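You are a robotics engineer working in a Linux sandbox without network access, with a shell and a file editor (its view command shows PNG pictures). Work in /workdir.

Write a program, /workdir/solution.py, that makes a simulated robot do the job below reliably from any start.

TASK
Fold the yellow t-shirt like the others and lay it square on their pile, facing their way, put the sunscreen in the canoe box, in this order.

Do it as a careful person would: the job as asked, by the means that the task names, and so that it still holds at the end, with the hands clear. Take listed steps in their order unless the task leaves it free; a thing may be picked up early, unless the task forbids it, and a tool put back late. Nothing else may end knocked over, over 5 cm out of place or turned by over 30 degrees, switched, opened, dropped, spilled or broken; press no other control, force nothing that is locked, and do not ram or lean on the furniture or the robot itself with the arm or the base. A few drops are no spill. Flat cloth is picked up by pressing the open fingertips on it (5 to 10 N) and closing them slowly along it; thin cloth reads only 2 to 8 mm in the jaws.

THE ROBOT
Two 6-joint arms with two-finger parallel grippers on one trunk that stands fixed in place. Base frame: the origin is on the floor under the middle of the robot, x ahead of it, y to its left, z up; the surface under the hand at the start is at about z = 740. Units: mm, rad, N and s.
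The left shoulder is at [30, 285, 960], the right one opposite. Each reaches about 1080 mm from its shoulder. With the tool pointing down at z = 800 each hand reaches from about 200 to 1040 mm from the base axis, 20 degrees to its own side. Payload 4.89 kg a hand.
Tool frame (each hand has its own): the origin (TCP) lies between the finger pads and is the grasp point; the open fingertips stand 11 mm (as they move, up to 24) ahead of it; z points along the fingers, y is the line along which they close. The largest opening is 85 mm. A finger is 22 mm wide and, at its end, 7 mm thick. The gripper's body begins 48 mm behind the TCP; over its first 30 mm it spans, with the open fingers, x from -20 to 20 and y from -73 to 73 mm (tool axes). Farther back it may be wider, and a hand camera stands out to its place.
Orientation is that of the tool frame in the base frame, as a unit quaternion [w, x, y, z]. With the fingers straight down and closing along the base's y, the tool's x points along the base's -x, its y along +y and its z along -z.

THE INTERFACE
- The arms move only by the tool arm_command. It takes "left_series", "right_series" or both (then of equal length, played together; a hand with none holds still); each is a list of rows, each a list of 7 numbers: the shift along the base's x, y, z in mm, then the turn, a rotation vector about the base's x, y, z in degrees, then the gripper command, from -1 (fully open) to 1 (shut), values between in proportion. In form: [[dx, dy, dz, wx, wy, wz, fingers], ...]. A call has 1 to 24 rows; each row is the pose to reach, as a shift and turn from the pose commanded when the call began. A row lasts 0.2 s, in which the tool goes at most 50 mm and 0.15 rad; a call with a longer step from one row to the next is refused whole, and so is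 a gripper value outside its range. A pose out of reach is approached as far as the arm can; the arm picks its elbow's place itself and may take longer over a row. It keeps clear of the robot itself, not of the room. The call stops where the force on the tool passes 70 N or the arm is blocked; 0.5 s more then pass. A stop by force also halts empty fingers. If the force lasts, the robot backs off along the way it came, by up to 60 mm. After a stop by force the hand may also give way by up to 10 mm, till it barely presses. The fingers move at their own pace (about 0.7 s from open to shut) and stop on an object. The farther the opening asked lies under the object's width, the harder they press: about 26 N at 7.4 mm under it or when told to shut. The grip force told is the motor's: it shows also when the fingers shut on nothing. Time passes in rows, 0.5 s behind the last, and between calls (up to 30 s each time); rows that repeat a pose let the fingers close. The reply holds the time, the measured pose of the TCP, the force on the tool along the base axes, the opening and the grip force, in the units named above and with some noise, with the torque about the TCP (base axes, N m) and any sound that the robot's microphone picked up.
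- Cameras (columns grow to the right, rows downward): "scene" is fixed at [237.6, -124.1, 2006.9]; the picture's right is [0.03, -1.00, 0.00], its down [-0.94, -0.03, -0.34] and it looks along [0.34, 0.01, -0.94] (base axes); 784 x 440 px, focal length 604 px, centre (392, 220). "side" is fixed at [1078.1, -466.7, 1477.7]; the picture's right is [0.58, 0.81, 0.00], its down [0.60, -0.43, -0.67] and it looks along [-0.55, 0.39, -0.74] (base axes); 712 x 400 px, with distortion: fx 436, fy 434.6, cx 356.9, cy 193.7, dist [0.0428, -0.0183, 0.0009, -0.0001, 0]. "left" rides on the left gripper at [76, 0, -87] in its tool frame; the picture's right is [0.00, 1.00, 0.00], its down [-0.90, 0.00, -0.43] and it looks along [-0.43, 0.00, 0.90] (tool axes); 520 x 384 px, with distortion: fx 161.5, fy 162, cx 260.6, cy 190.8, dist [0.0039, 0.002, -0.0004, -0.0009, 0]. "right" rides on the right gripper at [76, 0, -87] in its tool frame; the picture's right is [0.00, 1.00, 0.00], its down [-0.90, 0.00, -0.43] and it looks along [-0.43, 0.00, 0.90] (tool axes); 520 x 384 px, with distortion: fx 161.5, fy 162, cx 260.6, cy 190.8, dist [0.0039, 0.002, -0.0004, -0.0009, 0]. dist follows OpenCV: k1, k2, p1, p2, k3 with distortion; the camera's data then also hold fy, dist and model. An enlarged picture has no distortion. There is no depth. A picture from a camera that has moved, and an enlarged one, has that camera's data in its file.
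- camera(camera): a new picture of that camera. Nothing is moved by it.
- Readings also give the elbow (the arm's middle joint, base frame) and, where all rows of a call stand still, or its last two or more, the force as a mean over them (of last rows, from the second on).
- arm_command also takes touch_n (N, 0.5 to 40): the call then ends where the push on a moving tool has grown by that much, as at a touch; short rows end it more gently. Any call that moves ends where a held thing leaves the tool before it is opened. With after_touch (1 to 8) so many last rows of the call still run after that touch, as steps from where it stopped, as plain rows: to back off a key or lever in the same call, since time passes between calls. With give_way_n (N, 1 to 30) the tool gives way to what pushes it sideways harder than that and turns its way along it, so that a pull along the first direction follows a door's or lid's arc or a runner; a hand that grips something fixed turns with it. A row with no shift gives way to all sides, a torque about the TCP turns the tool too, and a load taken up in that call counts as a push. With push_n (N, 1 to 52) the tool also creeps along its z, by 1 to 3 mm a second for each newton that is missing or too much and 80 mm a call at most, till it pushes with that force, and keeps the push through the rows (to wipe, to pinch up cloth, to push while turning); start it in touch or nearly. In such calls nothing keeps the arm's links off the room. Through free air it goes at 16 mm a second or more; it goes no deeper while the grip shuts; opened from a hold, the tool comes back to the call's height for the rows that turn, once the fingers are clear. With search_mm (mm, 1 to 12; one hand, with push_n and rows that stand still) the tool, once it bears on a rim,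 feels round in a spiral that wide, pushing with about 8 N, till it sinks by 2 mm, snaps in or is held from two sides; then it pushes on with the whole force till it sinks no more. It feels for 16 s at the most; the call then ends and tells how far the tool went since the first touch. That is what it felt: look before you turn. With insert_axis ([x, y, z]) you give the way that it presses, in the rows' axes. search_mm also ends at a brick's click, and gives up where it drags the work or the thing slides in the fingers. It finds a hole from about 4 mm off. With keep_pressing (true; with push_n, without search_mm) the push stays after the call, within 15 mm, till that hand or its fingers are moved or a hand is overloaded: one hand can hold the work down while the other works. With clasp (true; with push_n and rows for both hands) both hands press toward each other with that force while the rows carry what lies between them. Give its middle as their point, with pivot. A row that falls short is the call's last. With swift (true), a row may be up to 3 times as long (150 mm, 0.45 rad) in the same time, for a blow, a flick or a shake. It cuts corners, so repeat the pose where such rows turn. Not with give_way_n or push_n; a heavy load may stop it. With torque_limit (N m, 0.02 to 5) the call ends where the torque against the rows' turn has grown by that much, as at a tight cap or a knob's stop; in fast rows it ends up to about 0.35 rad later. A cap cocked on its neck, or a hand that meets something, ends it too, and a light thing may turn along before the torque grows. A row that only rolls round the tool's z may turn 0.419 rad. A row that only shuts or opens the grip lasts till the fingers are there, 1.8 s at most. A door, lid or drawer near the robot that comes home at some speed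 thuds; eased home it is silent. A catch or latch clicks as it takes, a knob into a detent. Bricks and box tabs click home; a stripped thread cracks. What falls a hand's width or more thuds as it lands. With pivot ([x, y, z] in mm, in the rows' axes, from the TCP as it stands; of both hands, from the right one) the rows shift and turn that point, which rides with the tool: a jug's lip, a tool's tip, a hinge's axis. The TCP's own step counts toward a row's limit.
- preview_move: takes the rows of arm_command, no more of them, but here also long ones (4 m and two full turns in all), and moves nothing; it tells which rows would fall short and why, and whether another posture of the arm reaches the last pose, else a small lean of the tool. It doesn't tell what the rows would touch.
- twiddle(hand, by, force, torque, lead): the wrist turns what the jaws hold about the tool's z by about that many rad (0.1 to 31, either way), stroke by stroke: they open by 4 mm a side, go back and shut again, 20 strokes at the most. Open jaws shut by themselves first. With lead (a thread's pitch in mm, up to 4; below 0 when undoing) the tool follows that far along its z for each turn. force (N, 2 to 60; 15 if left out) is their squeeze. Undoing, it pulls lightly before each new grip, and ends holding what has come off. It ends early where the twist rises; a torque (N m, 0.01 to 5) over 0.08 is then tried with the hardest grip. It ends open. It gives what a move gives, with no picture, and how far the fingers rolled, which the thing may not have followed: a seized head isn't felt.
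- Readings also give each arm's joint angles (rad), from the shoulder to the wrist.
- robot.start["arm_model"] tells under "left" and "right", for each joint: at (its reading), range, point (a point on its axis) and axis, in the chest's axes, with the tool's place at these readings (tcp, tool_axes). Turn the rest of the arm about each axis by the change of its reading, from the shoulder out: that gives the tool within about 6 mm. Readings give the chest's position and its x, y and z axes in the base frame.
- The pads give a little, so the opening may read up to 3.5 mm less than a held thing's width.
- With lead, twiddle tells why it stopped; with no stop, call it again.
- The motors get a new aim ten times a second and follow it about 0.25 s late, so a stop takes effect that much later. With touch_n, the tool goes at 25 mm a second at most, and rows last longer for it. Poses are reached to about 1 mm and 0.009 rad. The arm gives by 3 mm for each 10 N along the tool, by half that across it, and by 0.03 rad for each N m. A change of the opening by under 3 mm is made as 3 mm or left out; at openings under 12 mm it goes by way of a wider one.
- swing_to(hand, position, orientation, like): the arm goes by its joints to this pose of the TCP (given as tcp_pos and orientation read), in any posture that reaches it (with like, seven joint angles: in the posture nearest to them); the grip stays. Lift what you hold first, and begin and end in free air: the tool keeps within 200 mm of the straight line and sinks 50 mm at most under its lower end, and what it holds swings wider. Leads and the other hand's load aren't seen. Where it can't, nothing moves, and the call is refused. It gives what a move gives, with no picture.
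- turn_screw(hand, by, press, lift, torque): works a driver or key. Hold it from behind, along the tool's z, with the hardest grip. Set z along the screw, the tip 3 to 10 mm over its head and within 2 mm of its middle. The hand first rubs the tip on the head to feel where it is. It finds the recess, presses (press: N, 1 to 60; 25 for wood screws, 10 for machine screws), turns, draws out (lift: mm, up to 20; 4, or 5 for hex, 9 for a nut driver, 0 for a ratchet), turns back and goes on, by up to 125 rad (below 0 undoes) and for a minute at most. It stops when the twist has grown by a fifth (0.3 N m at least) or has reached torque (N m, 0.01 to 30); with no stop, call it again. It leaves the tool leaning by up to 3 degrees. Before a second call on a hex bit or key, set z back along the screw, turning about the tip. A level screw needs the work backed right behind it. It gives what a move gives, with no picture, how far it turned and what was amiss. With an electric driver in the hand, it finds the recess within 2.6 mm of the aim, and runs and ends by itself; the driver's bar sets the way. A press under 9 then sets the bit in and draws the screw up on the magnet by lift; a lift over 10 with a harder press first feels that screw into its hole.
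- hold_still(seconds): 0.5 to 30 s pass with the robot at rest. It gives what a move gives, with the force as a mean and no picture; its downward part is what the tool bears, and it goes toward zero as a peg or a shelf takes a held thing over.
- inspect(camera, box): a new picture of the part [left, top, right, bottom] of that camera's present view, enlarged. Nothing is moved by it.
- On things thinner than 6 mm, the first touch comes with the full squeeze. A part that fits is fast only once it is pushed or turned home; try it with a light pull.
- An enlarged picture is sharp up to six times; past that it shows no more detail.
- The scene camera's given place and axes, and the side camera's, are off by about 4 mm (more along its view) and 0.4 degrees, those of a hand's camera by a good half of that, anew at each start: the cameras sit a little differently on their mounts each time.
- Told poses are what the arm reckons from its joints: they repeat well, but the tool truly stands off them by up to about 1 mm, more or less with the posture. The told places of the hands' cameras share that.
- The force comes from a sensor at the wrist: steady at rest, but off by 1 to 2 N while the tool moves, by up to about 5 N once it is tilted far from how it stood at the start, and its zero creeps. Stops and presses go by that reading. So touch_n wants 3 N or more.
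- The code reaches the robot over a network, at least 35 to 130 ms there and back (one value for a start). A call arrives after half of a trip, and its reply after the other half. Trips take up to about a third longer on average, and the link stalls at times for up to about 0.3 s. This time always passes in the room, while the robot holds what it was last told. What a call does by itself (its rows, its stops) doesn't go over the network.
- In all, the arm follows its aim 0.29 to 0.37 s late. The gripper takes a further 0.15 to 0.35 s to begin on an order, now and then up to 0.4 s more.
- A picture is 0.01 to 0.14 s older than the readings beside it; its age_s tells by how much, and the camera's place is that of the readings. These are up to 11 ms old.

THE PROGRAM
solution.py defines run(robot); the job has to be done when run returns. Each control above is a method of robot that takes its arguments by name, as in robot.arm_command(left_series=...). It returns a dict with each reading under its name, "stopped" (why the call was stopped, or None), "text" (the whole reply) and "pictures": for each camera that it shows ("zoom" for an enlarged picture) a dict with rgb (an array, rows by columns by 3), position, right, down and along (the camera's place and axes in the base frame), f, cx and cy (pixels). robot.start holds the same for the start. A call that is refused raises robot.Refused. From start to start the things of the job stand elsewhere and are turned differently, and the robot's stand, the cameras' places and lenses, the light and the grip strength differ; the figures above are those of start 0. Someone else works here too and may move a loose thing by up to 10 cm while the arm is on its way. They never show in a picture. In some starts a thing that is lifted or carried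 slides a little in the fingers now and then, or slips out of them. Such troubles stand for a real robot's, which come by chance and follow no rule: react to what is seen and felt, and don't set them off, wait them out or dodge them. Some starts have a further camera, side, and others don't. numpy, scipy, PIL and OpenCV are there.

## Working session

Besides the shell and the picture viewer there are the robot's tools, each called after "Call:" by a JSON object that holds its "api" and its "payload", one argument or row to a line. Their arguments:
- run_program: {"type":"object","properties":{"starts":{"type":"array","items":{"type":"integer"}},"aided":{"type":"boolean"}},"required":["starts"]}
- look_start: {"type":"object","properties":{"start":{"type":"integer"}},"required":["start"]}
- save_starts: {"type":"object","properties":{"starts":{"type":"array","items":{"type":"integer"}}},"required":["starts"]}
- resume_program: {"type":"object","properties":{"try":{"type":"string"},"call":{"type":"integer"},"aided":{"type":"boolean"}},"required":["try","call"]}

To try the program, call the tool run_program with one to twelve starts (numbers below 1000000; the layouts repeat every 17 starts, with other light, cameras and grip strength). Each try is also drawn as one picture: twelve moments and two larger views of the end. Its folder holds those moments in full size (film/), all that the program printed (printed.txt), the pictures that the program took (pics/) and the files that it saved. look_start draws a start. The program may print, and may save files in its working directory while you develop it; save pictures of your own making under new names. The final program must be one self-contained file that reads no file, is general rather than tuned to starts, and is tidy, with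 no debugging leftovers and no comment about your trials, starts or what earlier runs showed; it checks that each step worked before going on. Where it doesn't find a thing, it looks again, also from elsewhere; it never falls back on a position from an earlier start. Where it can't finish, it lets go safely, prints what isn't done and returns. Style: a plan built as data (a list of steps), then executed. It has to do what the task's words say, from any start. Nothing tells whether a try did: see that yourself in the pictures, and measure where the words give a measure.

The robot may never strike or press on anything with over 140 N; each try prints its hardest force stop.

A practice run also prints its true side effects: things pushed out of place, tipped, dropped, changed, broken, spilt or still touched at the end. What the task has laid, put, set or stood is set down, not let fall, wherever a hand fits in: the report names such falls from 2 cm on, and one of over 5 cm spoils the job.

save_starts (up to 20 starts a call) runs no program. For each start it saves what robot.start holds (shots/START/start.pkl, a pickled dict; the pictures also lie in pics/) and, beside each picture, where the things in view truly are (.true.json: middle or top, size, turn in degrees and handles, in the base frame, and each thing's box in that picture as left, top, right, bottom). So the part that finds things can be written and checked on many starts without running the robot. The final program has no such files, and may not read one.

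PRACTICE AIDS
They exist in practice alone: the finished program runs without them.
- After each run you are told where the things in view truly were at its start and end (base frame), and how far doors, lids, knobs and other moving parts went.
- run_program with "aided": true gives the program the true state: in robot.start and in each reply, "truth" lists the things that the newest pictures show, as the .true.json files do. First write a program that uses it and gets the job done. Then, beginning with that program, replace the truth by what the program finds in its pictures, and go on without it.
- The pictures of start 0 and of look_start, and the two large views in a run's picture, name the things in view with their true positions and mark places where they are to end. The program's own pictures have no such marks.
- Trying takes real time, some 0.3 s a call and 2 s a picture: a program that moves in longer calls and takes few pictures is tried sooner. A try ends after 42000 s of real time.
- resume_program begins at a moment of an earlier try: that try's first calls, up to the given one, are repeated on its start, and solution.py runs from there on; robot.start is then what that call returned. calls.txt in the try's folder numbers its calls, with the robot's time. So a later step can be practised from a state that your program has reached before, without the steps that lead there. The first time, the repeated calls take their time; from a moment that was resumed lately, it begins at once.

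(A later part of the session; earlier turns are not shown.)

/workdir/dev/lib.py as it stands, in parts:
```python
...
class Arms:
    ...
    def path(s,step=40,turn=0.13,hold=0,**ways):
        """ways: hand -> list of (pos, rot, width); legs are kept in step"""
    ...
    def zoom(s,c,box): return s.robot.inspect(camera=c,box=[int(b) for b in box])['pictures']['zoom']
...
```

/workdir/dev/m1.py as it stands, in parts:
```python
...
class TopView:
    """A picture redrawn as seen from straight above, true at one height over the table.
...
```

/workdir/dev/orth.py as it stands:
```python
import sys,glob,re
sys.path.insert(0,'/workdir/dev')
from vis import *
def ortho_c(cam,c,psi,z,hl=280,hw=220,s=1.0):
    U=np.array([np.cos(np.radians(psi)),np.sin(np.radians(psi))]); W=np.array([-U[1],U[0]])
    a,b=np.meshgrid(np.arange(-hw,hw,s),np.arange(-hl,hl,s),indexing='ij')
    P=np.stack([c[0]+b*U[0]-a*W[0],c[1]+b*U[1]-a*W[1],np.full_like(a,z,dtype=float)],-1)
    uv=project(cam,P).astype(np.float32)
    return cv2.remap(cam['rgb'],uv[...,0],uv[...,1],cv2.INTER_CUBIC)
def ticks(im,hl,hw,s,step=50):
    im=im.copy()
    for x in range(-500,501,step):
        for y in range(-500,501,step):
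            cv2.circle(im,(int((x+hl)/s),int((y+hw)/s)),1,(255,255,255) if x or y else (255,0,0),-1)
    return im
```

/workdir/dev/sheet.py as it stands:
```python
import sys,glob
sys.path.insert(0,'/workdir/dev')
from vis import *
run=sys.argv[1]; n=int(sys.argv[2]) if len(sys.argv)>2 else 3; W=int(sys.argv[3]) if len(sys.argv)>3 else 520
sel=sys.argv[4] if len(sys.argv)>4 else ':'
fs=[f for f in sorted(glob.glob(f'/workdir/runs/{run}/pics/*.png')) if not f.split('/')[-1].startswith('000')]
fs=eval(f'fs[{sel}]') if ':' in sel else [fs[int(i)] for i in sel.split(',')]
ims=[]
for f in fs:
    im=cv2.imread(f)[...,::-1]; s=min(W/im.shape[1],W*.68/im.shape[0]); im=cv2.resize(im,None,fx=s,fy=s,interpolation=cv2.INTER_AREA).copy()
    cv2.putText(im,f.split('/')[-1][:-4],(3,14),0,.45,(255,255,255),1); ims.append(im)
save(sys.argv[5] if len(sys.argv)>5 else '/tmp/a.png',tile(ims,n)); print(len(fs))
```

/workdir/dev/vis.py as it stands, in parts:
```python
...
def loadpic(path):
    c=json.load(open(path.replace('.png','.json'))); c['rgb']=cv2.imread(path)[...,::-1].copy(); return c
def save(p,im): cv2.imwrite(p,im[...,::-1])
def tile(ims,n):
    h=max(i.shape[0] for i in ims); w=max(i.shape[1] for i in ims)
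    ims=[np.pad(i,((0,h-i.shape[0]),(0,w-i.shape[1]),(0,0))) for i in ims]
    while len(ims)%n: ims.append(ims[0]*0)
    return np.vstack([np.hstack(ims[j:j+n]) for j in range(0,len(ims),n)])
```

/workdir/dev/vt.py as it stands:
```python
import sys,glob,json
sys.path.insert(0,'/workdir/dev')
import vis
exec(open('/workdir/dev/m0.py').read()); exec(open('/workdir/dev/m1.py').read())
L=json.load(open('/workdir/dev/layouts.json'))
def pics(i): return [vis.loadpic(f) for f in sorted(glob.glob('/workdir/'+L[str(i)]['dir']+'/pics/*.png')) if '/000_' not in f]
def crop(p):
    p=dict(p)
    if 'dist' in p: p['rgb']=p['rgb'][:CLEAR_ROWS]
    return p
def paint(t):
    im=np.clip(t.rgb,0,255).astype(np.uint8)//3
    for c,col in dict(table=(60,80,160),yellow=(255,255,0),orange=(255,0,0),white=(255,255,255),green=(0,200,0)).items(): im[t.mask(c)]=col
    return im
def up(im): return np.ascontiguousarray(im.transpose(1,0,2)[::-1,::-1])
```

View /workdir/start0/pics/000_scene.png

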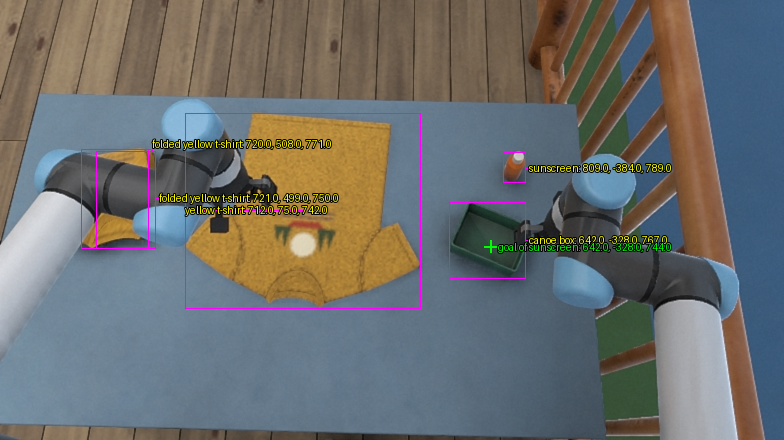

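```bash
cd /workdir; python dev/sheet.py 008_start37 4 480 : /tmp/a.png; cat runs/008_start37/log.txt | cut -c1-330; cat dev/e2.py
```

```text
12
VAR a cornerU
pinched t=17.7  | l [884, 189, 766] F[0, -1, 7] w7.1 g2.9 | r [499, 147, 767] F[2, -2, 7] w3.2 g25.2
wait t=19.2  | l [884, 189, 766] F[0, -1, 7] w7.1 g2.9 | r [499, 147, 767] F[2, -2, 7] w3.2 g24.8
regrip t=21.9  | l [883, 189, 767] F[0, 0, 3] w4.1 g25.2 | r [499, 147, 767] F[2, -2, 7] w3.2 g24.9
lifted t=24.5  | l [824, 223, 990] F[-1, 0, -1] w4.1 g24.9 | r [476, 36, 990] F[2, 0, -2] w3.2 g25.1
turned t=31.4  | l [293, -22, 1129] F[2, 0, 0] w3.6 g25.1 | r [683, -106, 1129] F[-1, 0, 0] w3.2 g24.7
laid t=37.9  | l [365, 320, 784] F[0, 0, 0] w3.6 g25.2 | r [753, 233, 783] F[-3, 0, 1] w3.2 g24.9
released t=39.9  | l [365, 320, 853] F[0, 0, 0] w23.7 g0.0 | r [746, 226, 852] F[-1, 0, 0] w23.9 g0.1
{'name': 'yellow t-shirt', 'centre': [561.0, 179.0, 745.0], 'corners': [[364.0, 342.0, 756.0], [308.0, 99.0, 742.0], [627.0, -19.0, 750.0], [773.0, 240.0, 752.0]], 'top_z': 767.0, 'own_corners': [[311.0, 111.0, 742.0], [352.0, 269.0, 752.0], [664.0, 113.0, 747.0], [605.0, -18.0, 741.0]], 'lies_open': 0.74, 'neck': [760.0, 160.0,
time 876.6263990402222
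psi -15.33514444826188
pinched t=53.4  | l [336, 146, 766] F[-2, 0, 11] w6.0 g3.3 | r [612, 27, 767] F[-1, -2, 7] w3.2 g25.0
wait t=55.4  | l [336, 145, 766] F[0, 0, 4] w3.6 g24.5 | r [612, 27, 767] F[-1, -2, 7] w3.2 g25.3
mid t=57.6  | l [346, 183, 808] F[0, 0, 0] w3.6 g24.8 | r [630, 97, 844] F[0, -1, 0] w3.2 g24.7
over t=60.0  | l [356, 221, 776] F[0, 0, 2] w3.6 g25.0 | r [650, 165, 783] F[0, 0, 0] w3.2 g25.1
released t=62.2  | l [365, 252, 834] F[0, 0, 0] w24.4 g0.1 | r [650, 165, 852] F[-1, 0, -1] w24.4 g0.1
{'name': 'yellow t-shirt', 'centre': [568.0, 204.0, 748.0], 'corners': [[364.0, 343.0, 755.0], [329.0, 189.0, 752.0], [726.0, 85.0, 746.0], [773.0, 240.0, 752.0]], 'top_z': 780.0, 'own_corners': [[343.0, 210.0, 761.0], [352.0, 270.0, 752.0], [664.0, 113.0, 746.0], [656.0, 141.0, 755.0]], 'lies_open': 0.51, 'neck': [760.0, 160.0,
time 1298.5897846221924
strip -14.403626118558675 426.8702539667023
pinched t=72.8  | l [735, 239, 768] F[1, -1, 8] w3.6 g24.4 | r [700, 103, 769] F[1, 0, 6] w2.8 g3.7
wait t=74.2  | l [735, 239, 768] F[1, -2, 8] w3.6 g25.0 | r [700, 103, 769] F[1, 0, 7] w2.8 g3.3
regrip t=77.9  | l [735, 239, 768] F[0, -1, 8] w3.6 g24.3 | r [700, 103, 770] F[-1, -1, 2] w2.0 g24.9
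mid t=81.5  | l [570, 283, 928] F[0, 0, 0] w3.6 g24.5 | r [533, 143, 926] F[-1, 0, 0] w2.0 g24.8
!!! SHORT left 52 clock: 85.5 | left_tcp_pos: [409.7, 323.9, 835.2] | left_orientation: [0.158, 0.775, 0.599, 0.123] | left_force: [0.3, -0.1, 0.1] | left_wrist_torque: [0.02, 0.08, 0.01] | left_width: 3.6 | left_grasp_force: 24.8 | left_joint angles: [-0.25, -0.028, 0.0, 2.777, 3.107, 1.382
!!! SHORT right 47 clock: 85.5 | left_tcp_pos: [409.7, 323.9, 835.2] | left_orientation: [0.158, 0.775, 0.599, 0.123] | left_force: [0.3, -0.1, 0.1] | left_wrist_torque: [0.02, 0.08, 0.01] | left_width: 3.6 | left_grasp_force: 24.8 | left_joint angles: [-0.25, -0.028, 0.0, 2.777, 3.107, 1.382
over t=85.5  | l [410, 324, 835] F[0, 0, 0] w3.6 g24.8 | r [370, 186, 831] F[-2, 1, 2] w2.0 g24.9
released t=87.9  | l [390, 329, 901] F[0, 0, 0] w24.4 g0.1 | r [351, 190, 896] F[-2, 0, 0] w23.9 g0.1
{'name': 'yellow t-shirt', 'centre': [443.0, 238.0, 755.0], 'corners': [[362.0, 349.0, 761.0], [330.0, 187.0, 752.0], [517.0, 140.0, 745.0], [559.0, 309.0, 746.0]], 'top_z': 786.0, 'own_corners': [[348.0, 215.0, 763.0], [353.0, 270.0, 753.0], [396.0, 197.0, 778.0], [411.0, 176.0, 755.0]], 'lies_open': 0.25, 'neck': [339.0, 264.0
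time 1768.0419571399689
package [538.  224.5] -12.76556578105862 174.10313410803647
pinched t=96.1  | l [522, 290, 772] F[2, 0, 6] w8.4 g24.9 | r [432, -65, 964] F[0, 0, 0] w23.9 g0.0
path [[528, 307, 820], [555, 354, 856], [581, 401, 874], [608, 448, 874], [637, 494, 862], [671, 536, 846], [709, 574, 836]]
on pile t=105.6  | l [738, 596, 827] F[-1, -1, 0] w7.6 g24.0 | r [606, 189, 974] F[-1, -2, 1] w23.9 g0.1
released t=107.9  | l [738, 596, 896] F[0, 0, 0] w30.4 g0.1 | r [607, 189, 973] F[-1, -2, 2] w23.9 g0.1
{'name': 'yellow t-shirt', 'centre': [685.0, 512.0, 796.0], 'corners': [[758.0, 624.0, 798.0], [574.0, 590.0, 782.0], [605.0, 409.0, 793.0], [785.0, 454.0, 786.0]], 'top_z': 826.0, 'own_corners': [[602.0, 458.0, 800.0], [596.0, 502.0, 788.0], [652.0, 460.0, 817.0], [669.0, 432.0, 796.0]], 'lies_open': 0.26, 'neck': [575.0, 502.0
time 2248.543224096298
def underfold(A,cams,a,b,out,near,far,H,S,drag,w):
    u=unit(b-a); R=down(ang(u))
    pinch(A,{near:(a,R),far:(b,R)},w=w)
    c=(a+b)/2-out*80
    watch(A,cams,c)
    base={near:a-u*3,far:b+u*3}
    A.go(step=25,**{h:[tip(p-out*10,30,R),tip(p-out*S,H,R)] for h,p in base.items()}); A.show('up')
    watch(A,cams,c)
    T=lean(out,30)*R
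    A.go(step=22,**{h:[tip(p-out*(S-45),H-15,R),tip(p+out*(drag-75),70,lean(out,15)*R)] for h,p in base.items()})
    watch(A,cams,c)
    A.go(step=20,**{h:[tip(p+out*(drag-20),22,T),tip(p+out*drag,12,T)] for h,p in base.items()}); A.show('down')
    watch(A,cams,c)
    release(A,HANDS,away={h:out*25 for h in HANDS})
    watch(A,cams,c); print(truth(A))
def run(robot):
    t0=time.time(); print('T0',t0)
    A=Arms(robot); P=robot.start['pictures']; cams={'side':P['side']}
    t=[t for t in robot.start['truth'] if t['name']=='yellow t-shirt'][0]
    n=V(*t['neck'][:2]); hem=(V(*t['own_corners'][0][:2])+V(*t['own_corners'][1][:2]))/2
    u=unit(hem-n); v=perp(u); R=down(ang(u))
    var=int(abs(n[0]-509)>5)
    w=(30,20)[var]
    pinch(A,{'left':(n+u*28+v*105,R),'right':(n+u*28-v*105,R)},w=w)
    n=V(320,70); u=V(1,0); v=perp(u); R=down(0)
    g={'left':n+u*28+v*105,'right':n+u*28-v*105}
    A.go(step=30,**{h:[(A.pos(h)+[-10,0,10],),tip(g[h],12,R),tip(g[h],5,R)] for h in HANDS}); A.show('dragged')
    release(A,HANDS,w=w)
    watch(A,cams,n+u*200); t=truth(A); print(t, time.time()-t0)
    n=V(*t['neck'][:2]); hem=(V(*t['own_corners'][0][:2])+V(*t['own_corners'][1][:2]))/2
    u=unit(hem-n); v=perp(u)
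    A.go(right=[tip(n+u*410-v*92,90,R)])
    underfold(A,cams,n+u*24-v*92,n+u*420-v*92,-v,'left','right',180,150,15,w)
    print(time.time()-t0)
    n=n-v*(15+w/2)
    A.go(right=[tip(n+u*420+v*92,80,R)],left=[tip(n+u*24+v*92,80,R)])
    underfold(A,cams,n+u*24+v*92,n+u*420+v*92,v,'left','right',170,140,15,w)
    A.go(right=[tip((650,-250),250,R)],left=[tip(n+u*330,270,R)],step=48)
    A.zoom('left',[110,20,410,240]); A.pic('scene'); watch(A,cams,n+u*200)
    print(time.time()-t0)
```

View /tmp/a.png

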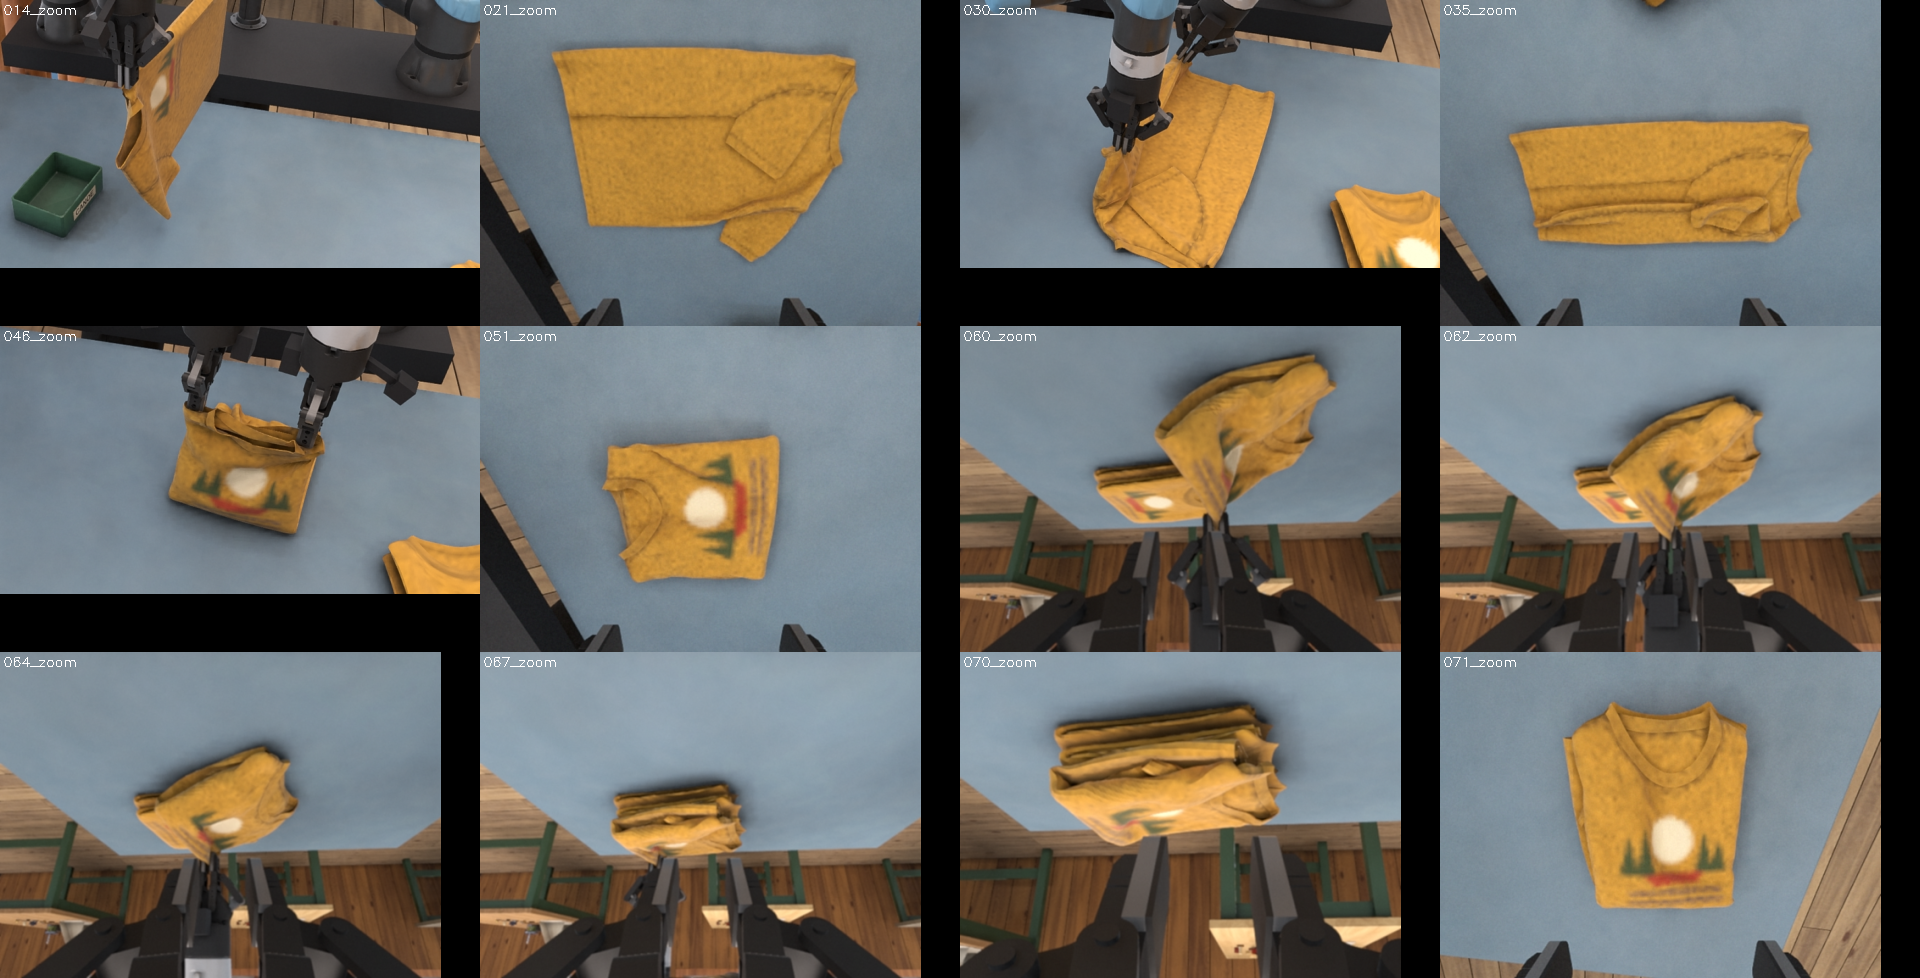

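```bash
cd /workdir; cat > /tmp/v.py <<'E'
import sys,glob
sys.path.insert(0,'/workdir/dev')
from orth import *
ims=[]
for s in (37,68,71):
    fs=[f for f in sorted(glob.glob(f'runs/008_start{s}/pics/*zoom.png'))]
    ps=[loadpic(f) for f in fs]; ps=[p for p in ps if p['along'][2]<-.85 and p['position'][2]<1300][:3]
    for p in ps[:2]:
        ims.append(ticks(ortho_c(p,(550,170),-14,746,280,200,.8),280,200,.8))
save('/tmp/a.png',tile(ims,2))
E
python /tmp/v.py
```

```text
(no output)
```

View /tmp/a.png

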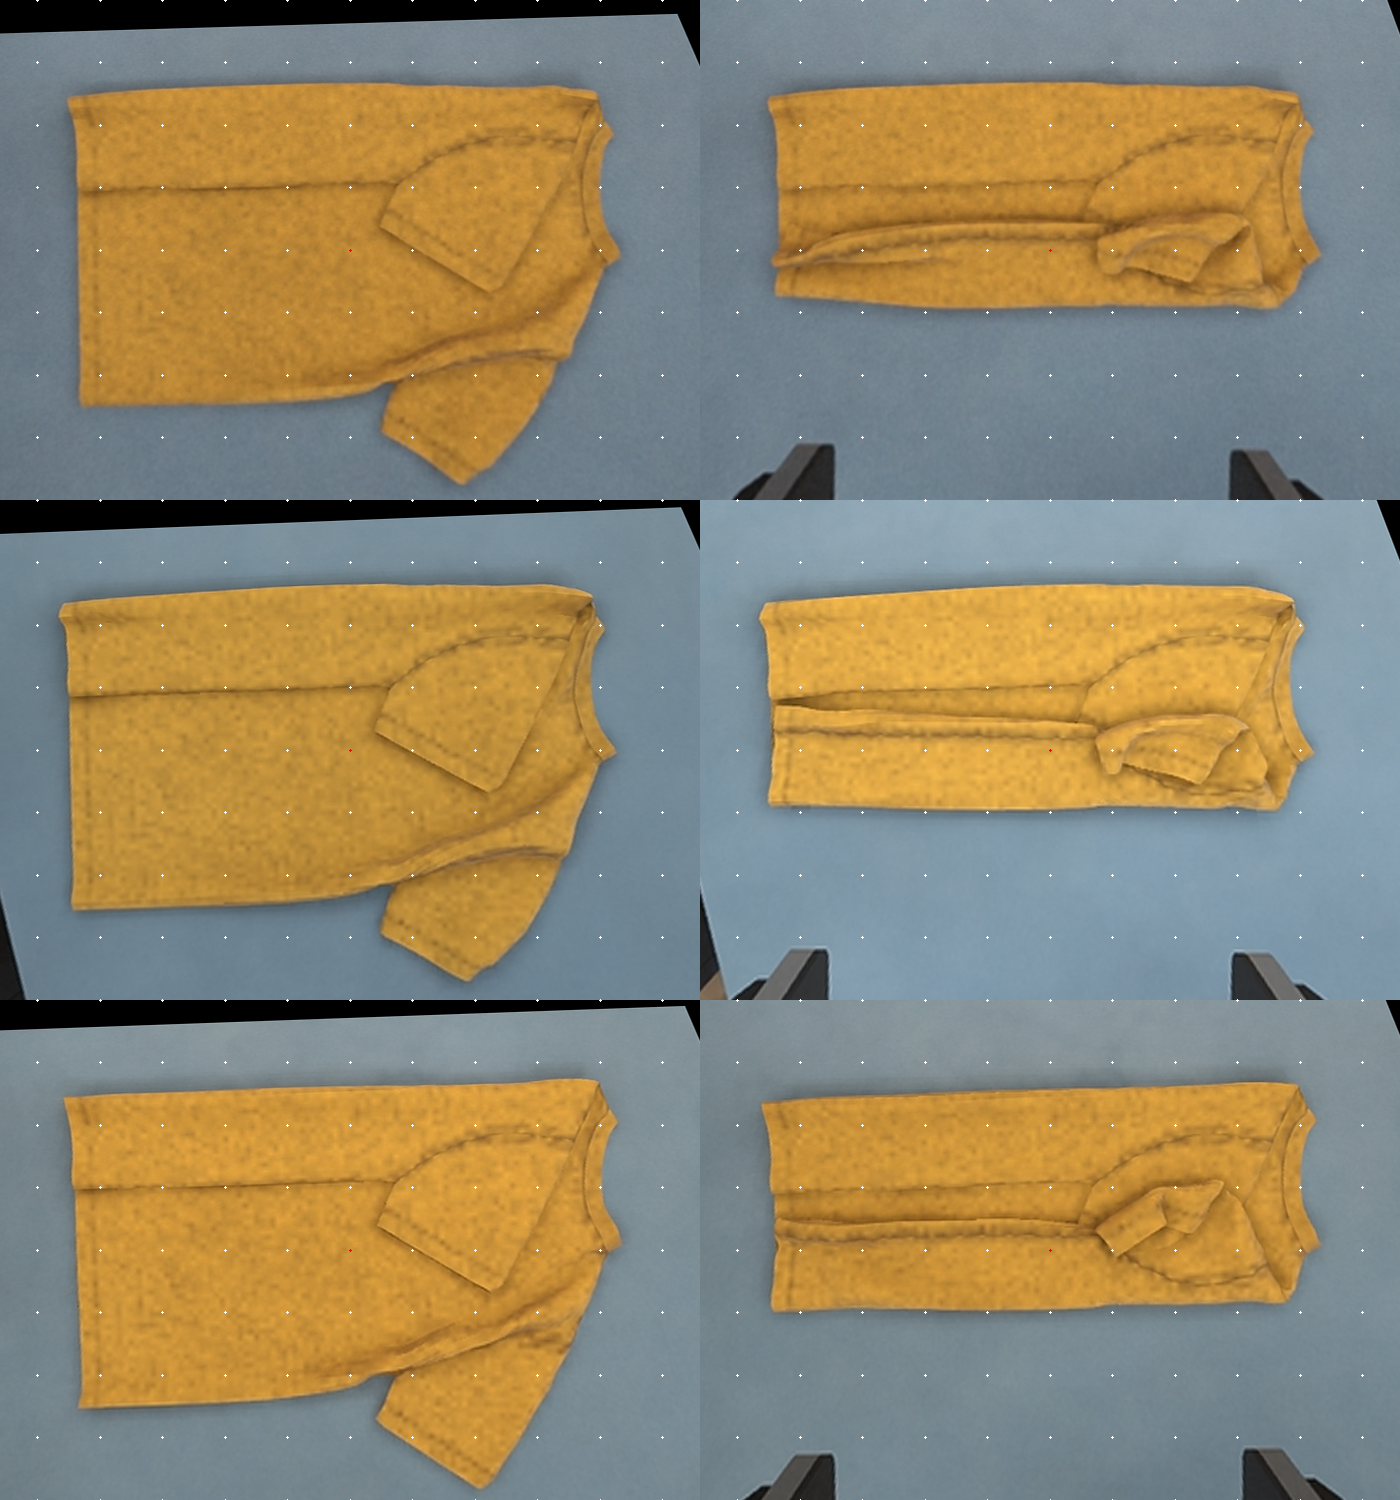

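```bash
cd /workdir; cat > /tmp/v.py <<'E'
exec(open('/workdir/dev/vt.py').read())
ims=[]
for i in (0,4,6,10,13):
    P=pics(i)
    b=L[str(i)]['bottle']['centre'][:2]; x=L[str(i)]['box']['centre'][:2]
    t=TopView(P[-2],b,70,98); ims+= [up(np.clip(t.rgb,0,255).astype(np.uint8)),up(paint(t))]
    t=TopView(P[-1],x,120,55); ims+= [cv2.resize(up(np.clip(t.rgb,0,255).astype(np.uint8)),(280,280)),cv2.resize(up(paint(t)),(280,280))]
    t=TopView(crop(P[2]),b,120,40); ims+= [cv2.resize(up(np.clip(t.rgb,0,255).astype(np.uint8)),(280,280)),cv2.resize(up(paint(t)),(280,280))]
vis.save('/tmp/a.png',vis.tile(ims,6))
E
python /tmp/v.py
```

```text
(no output)
```

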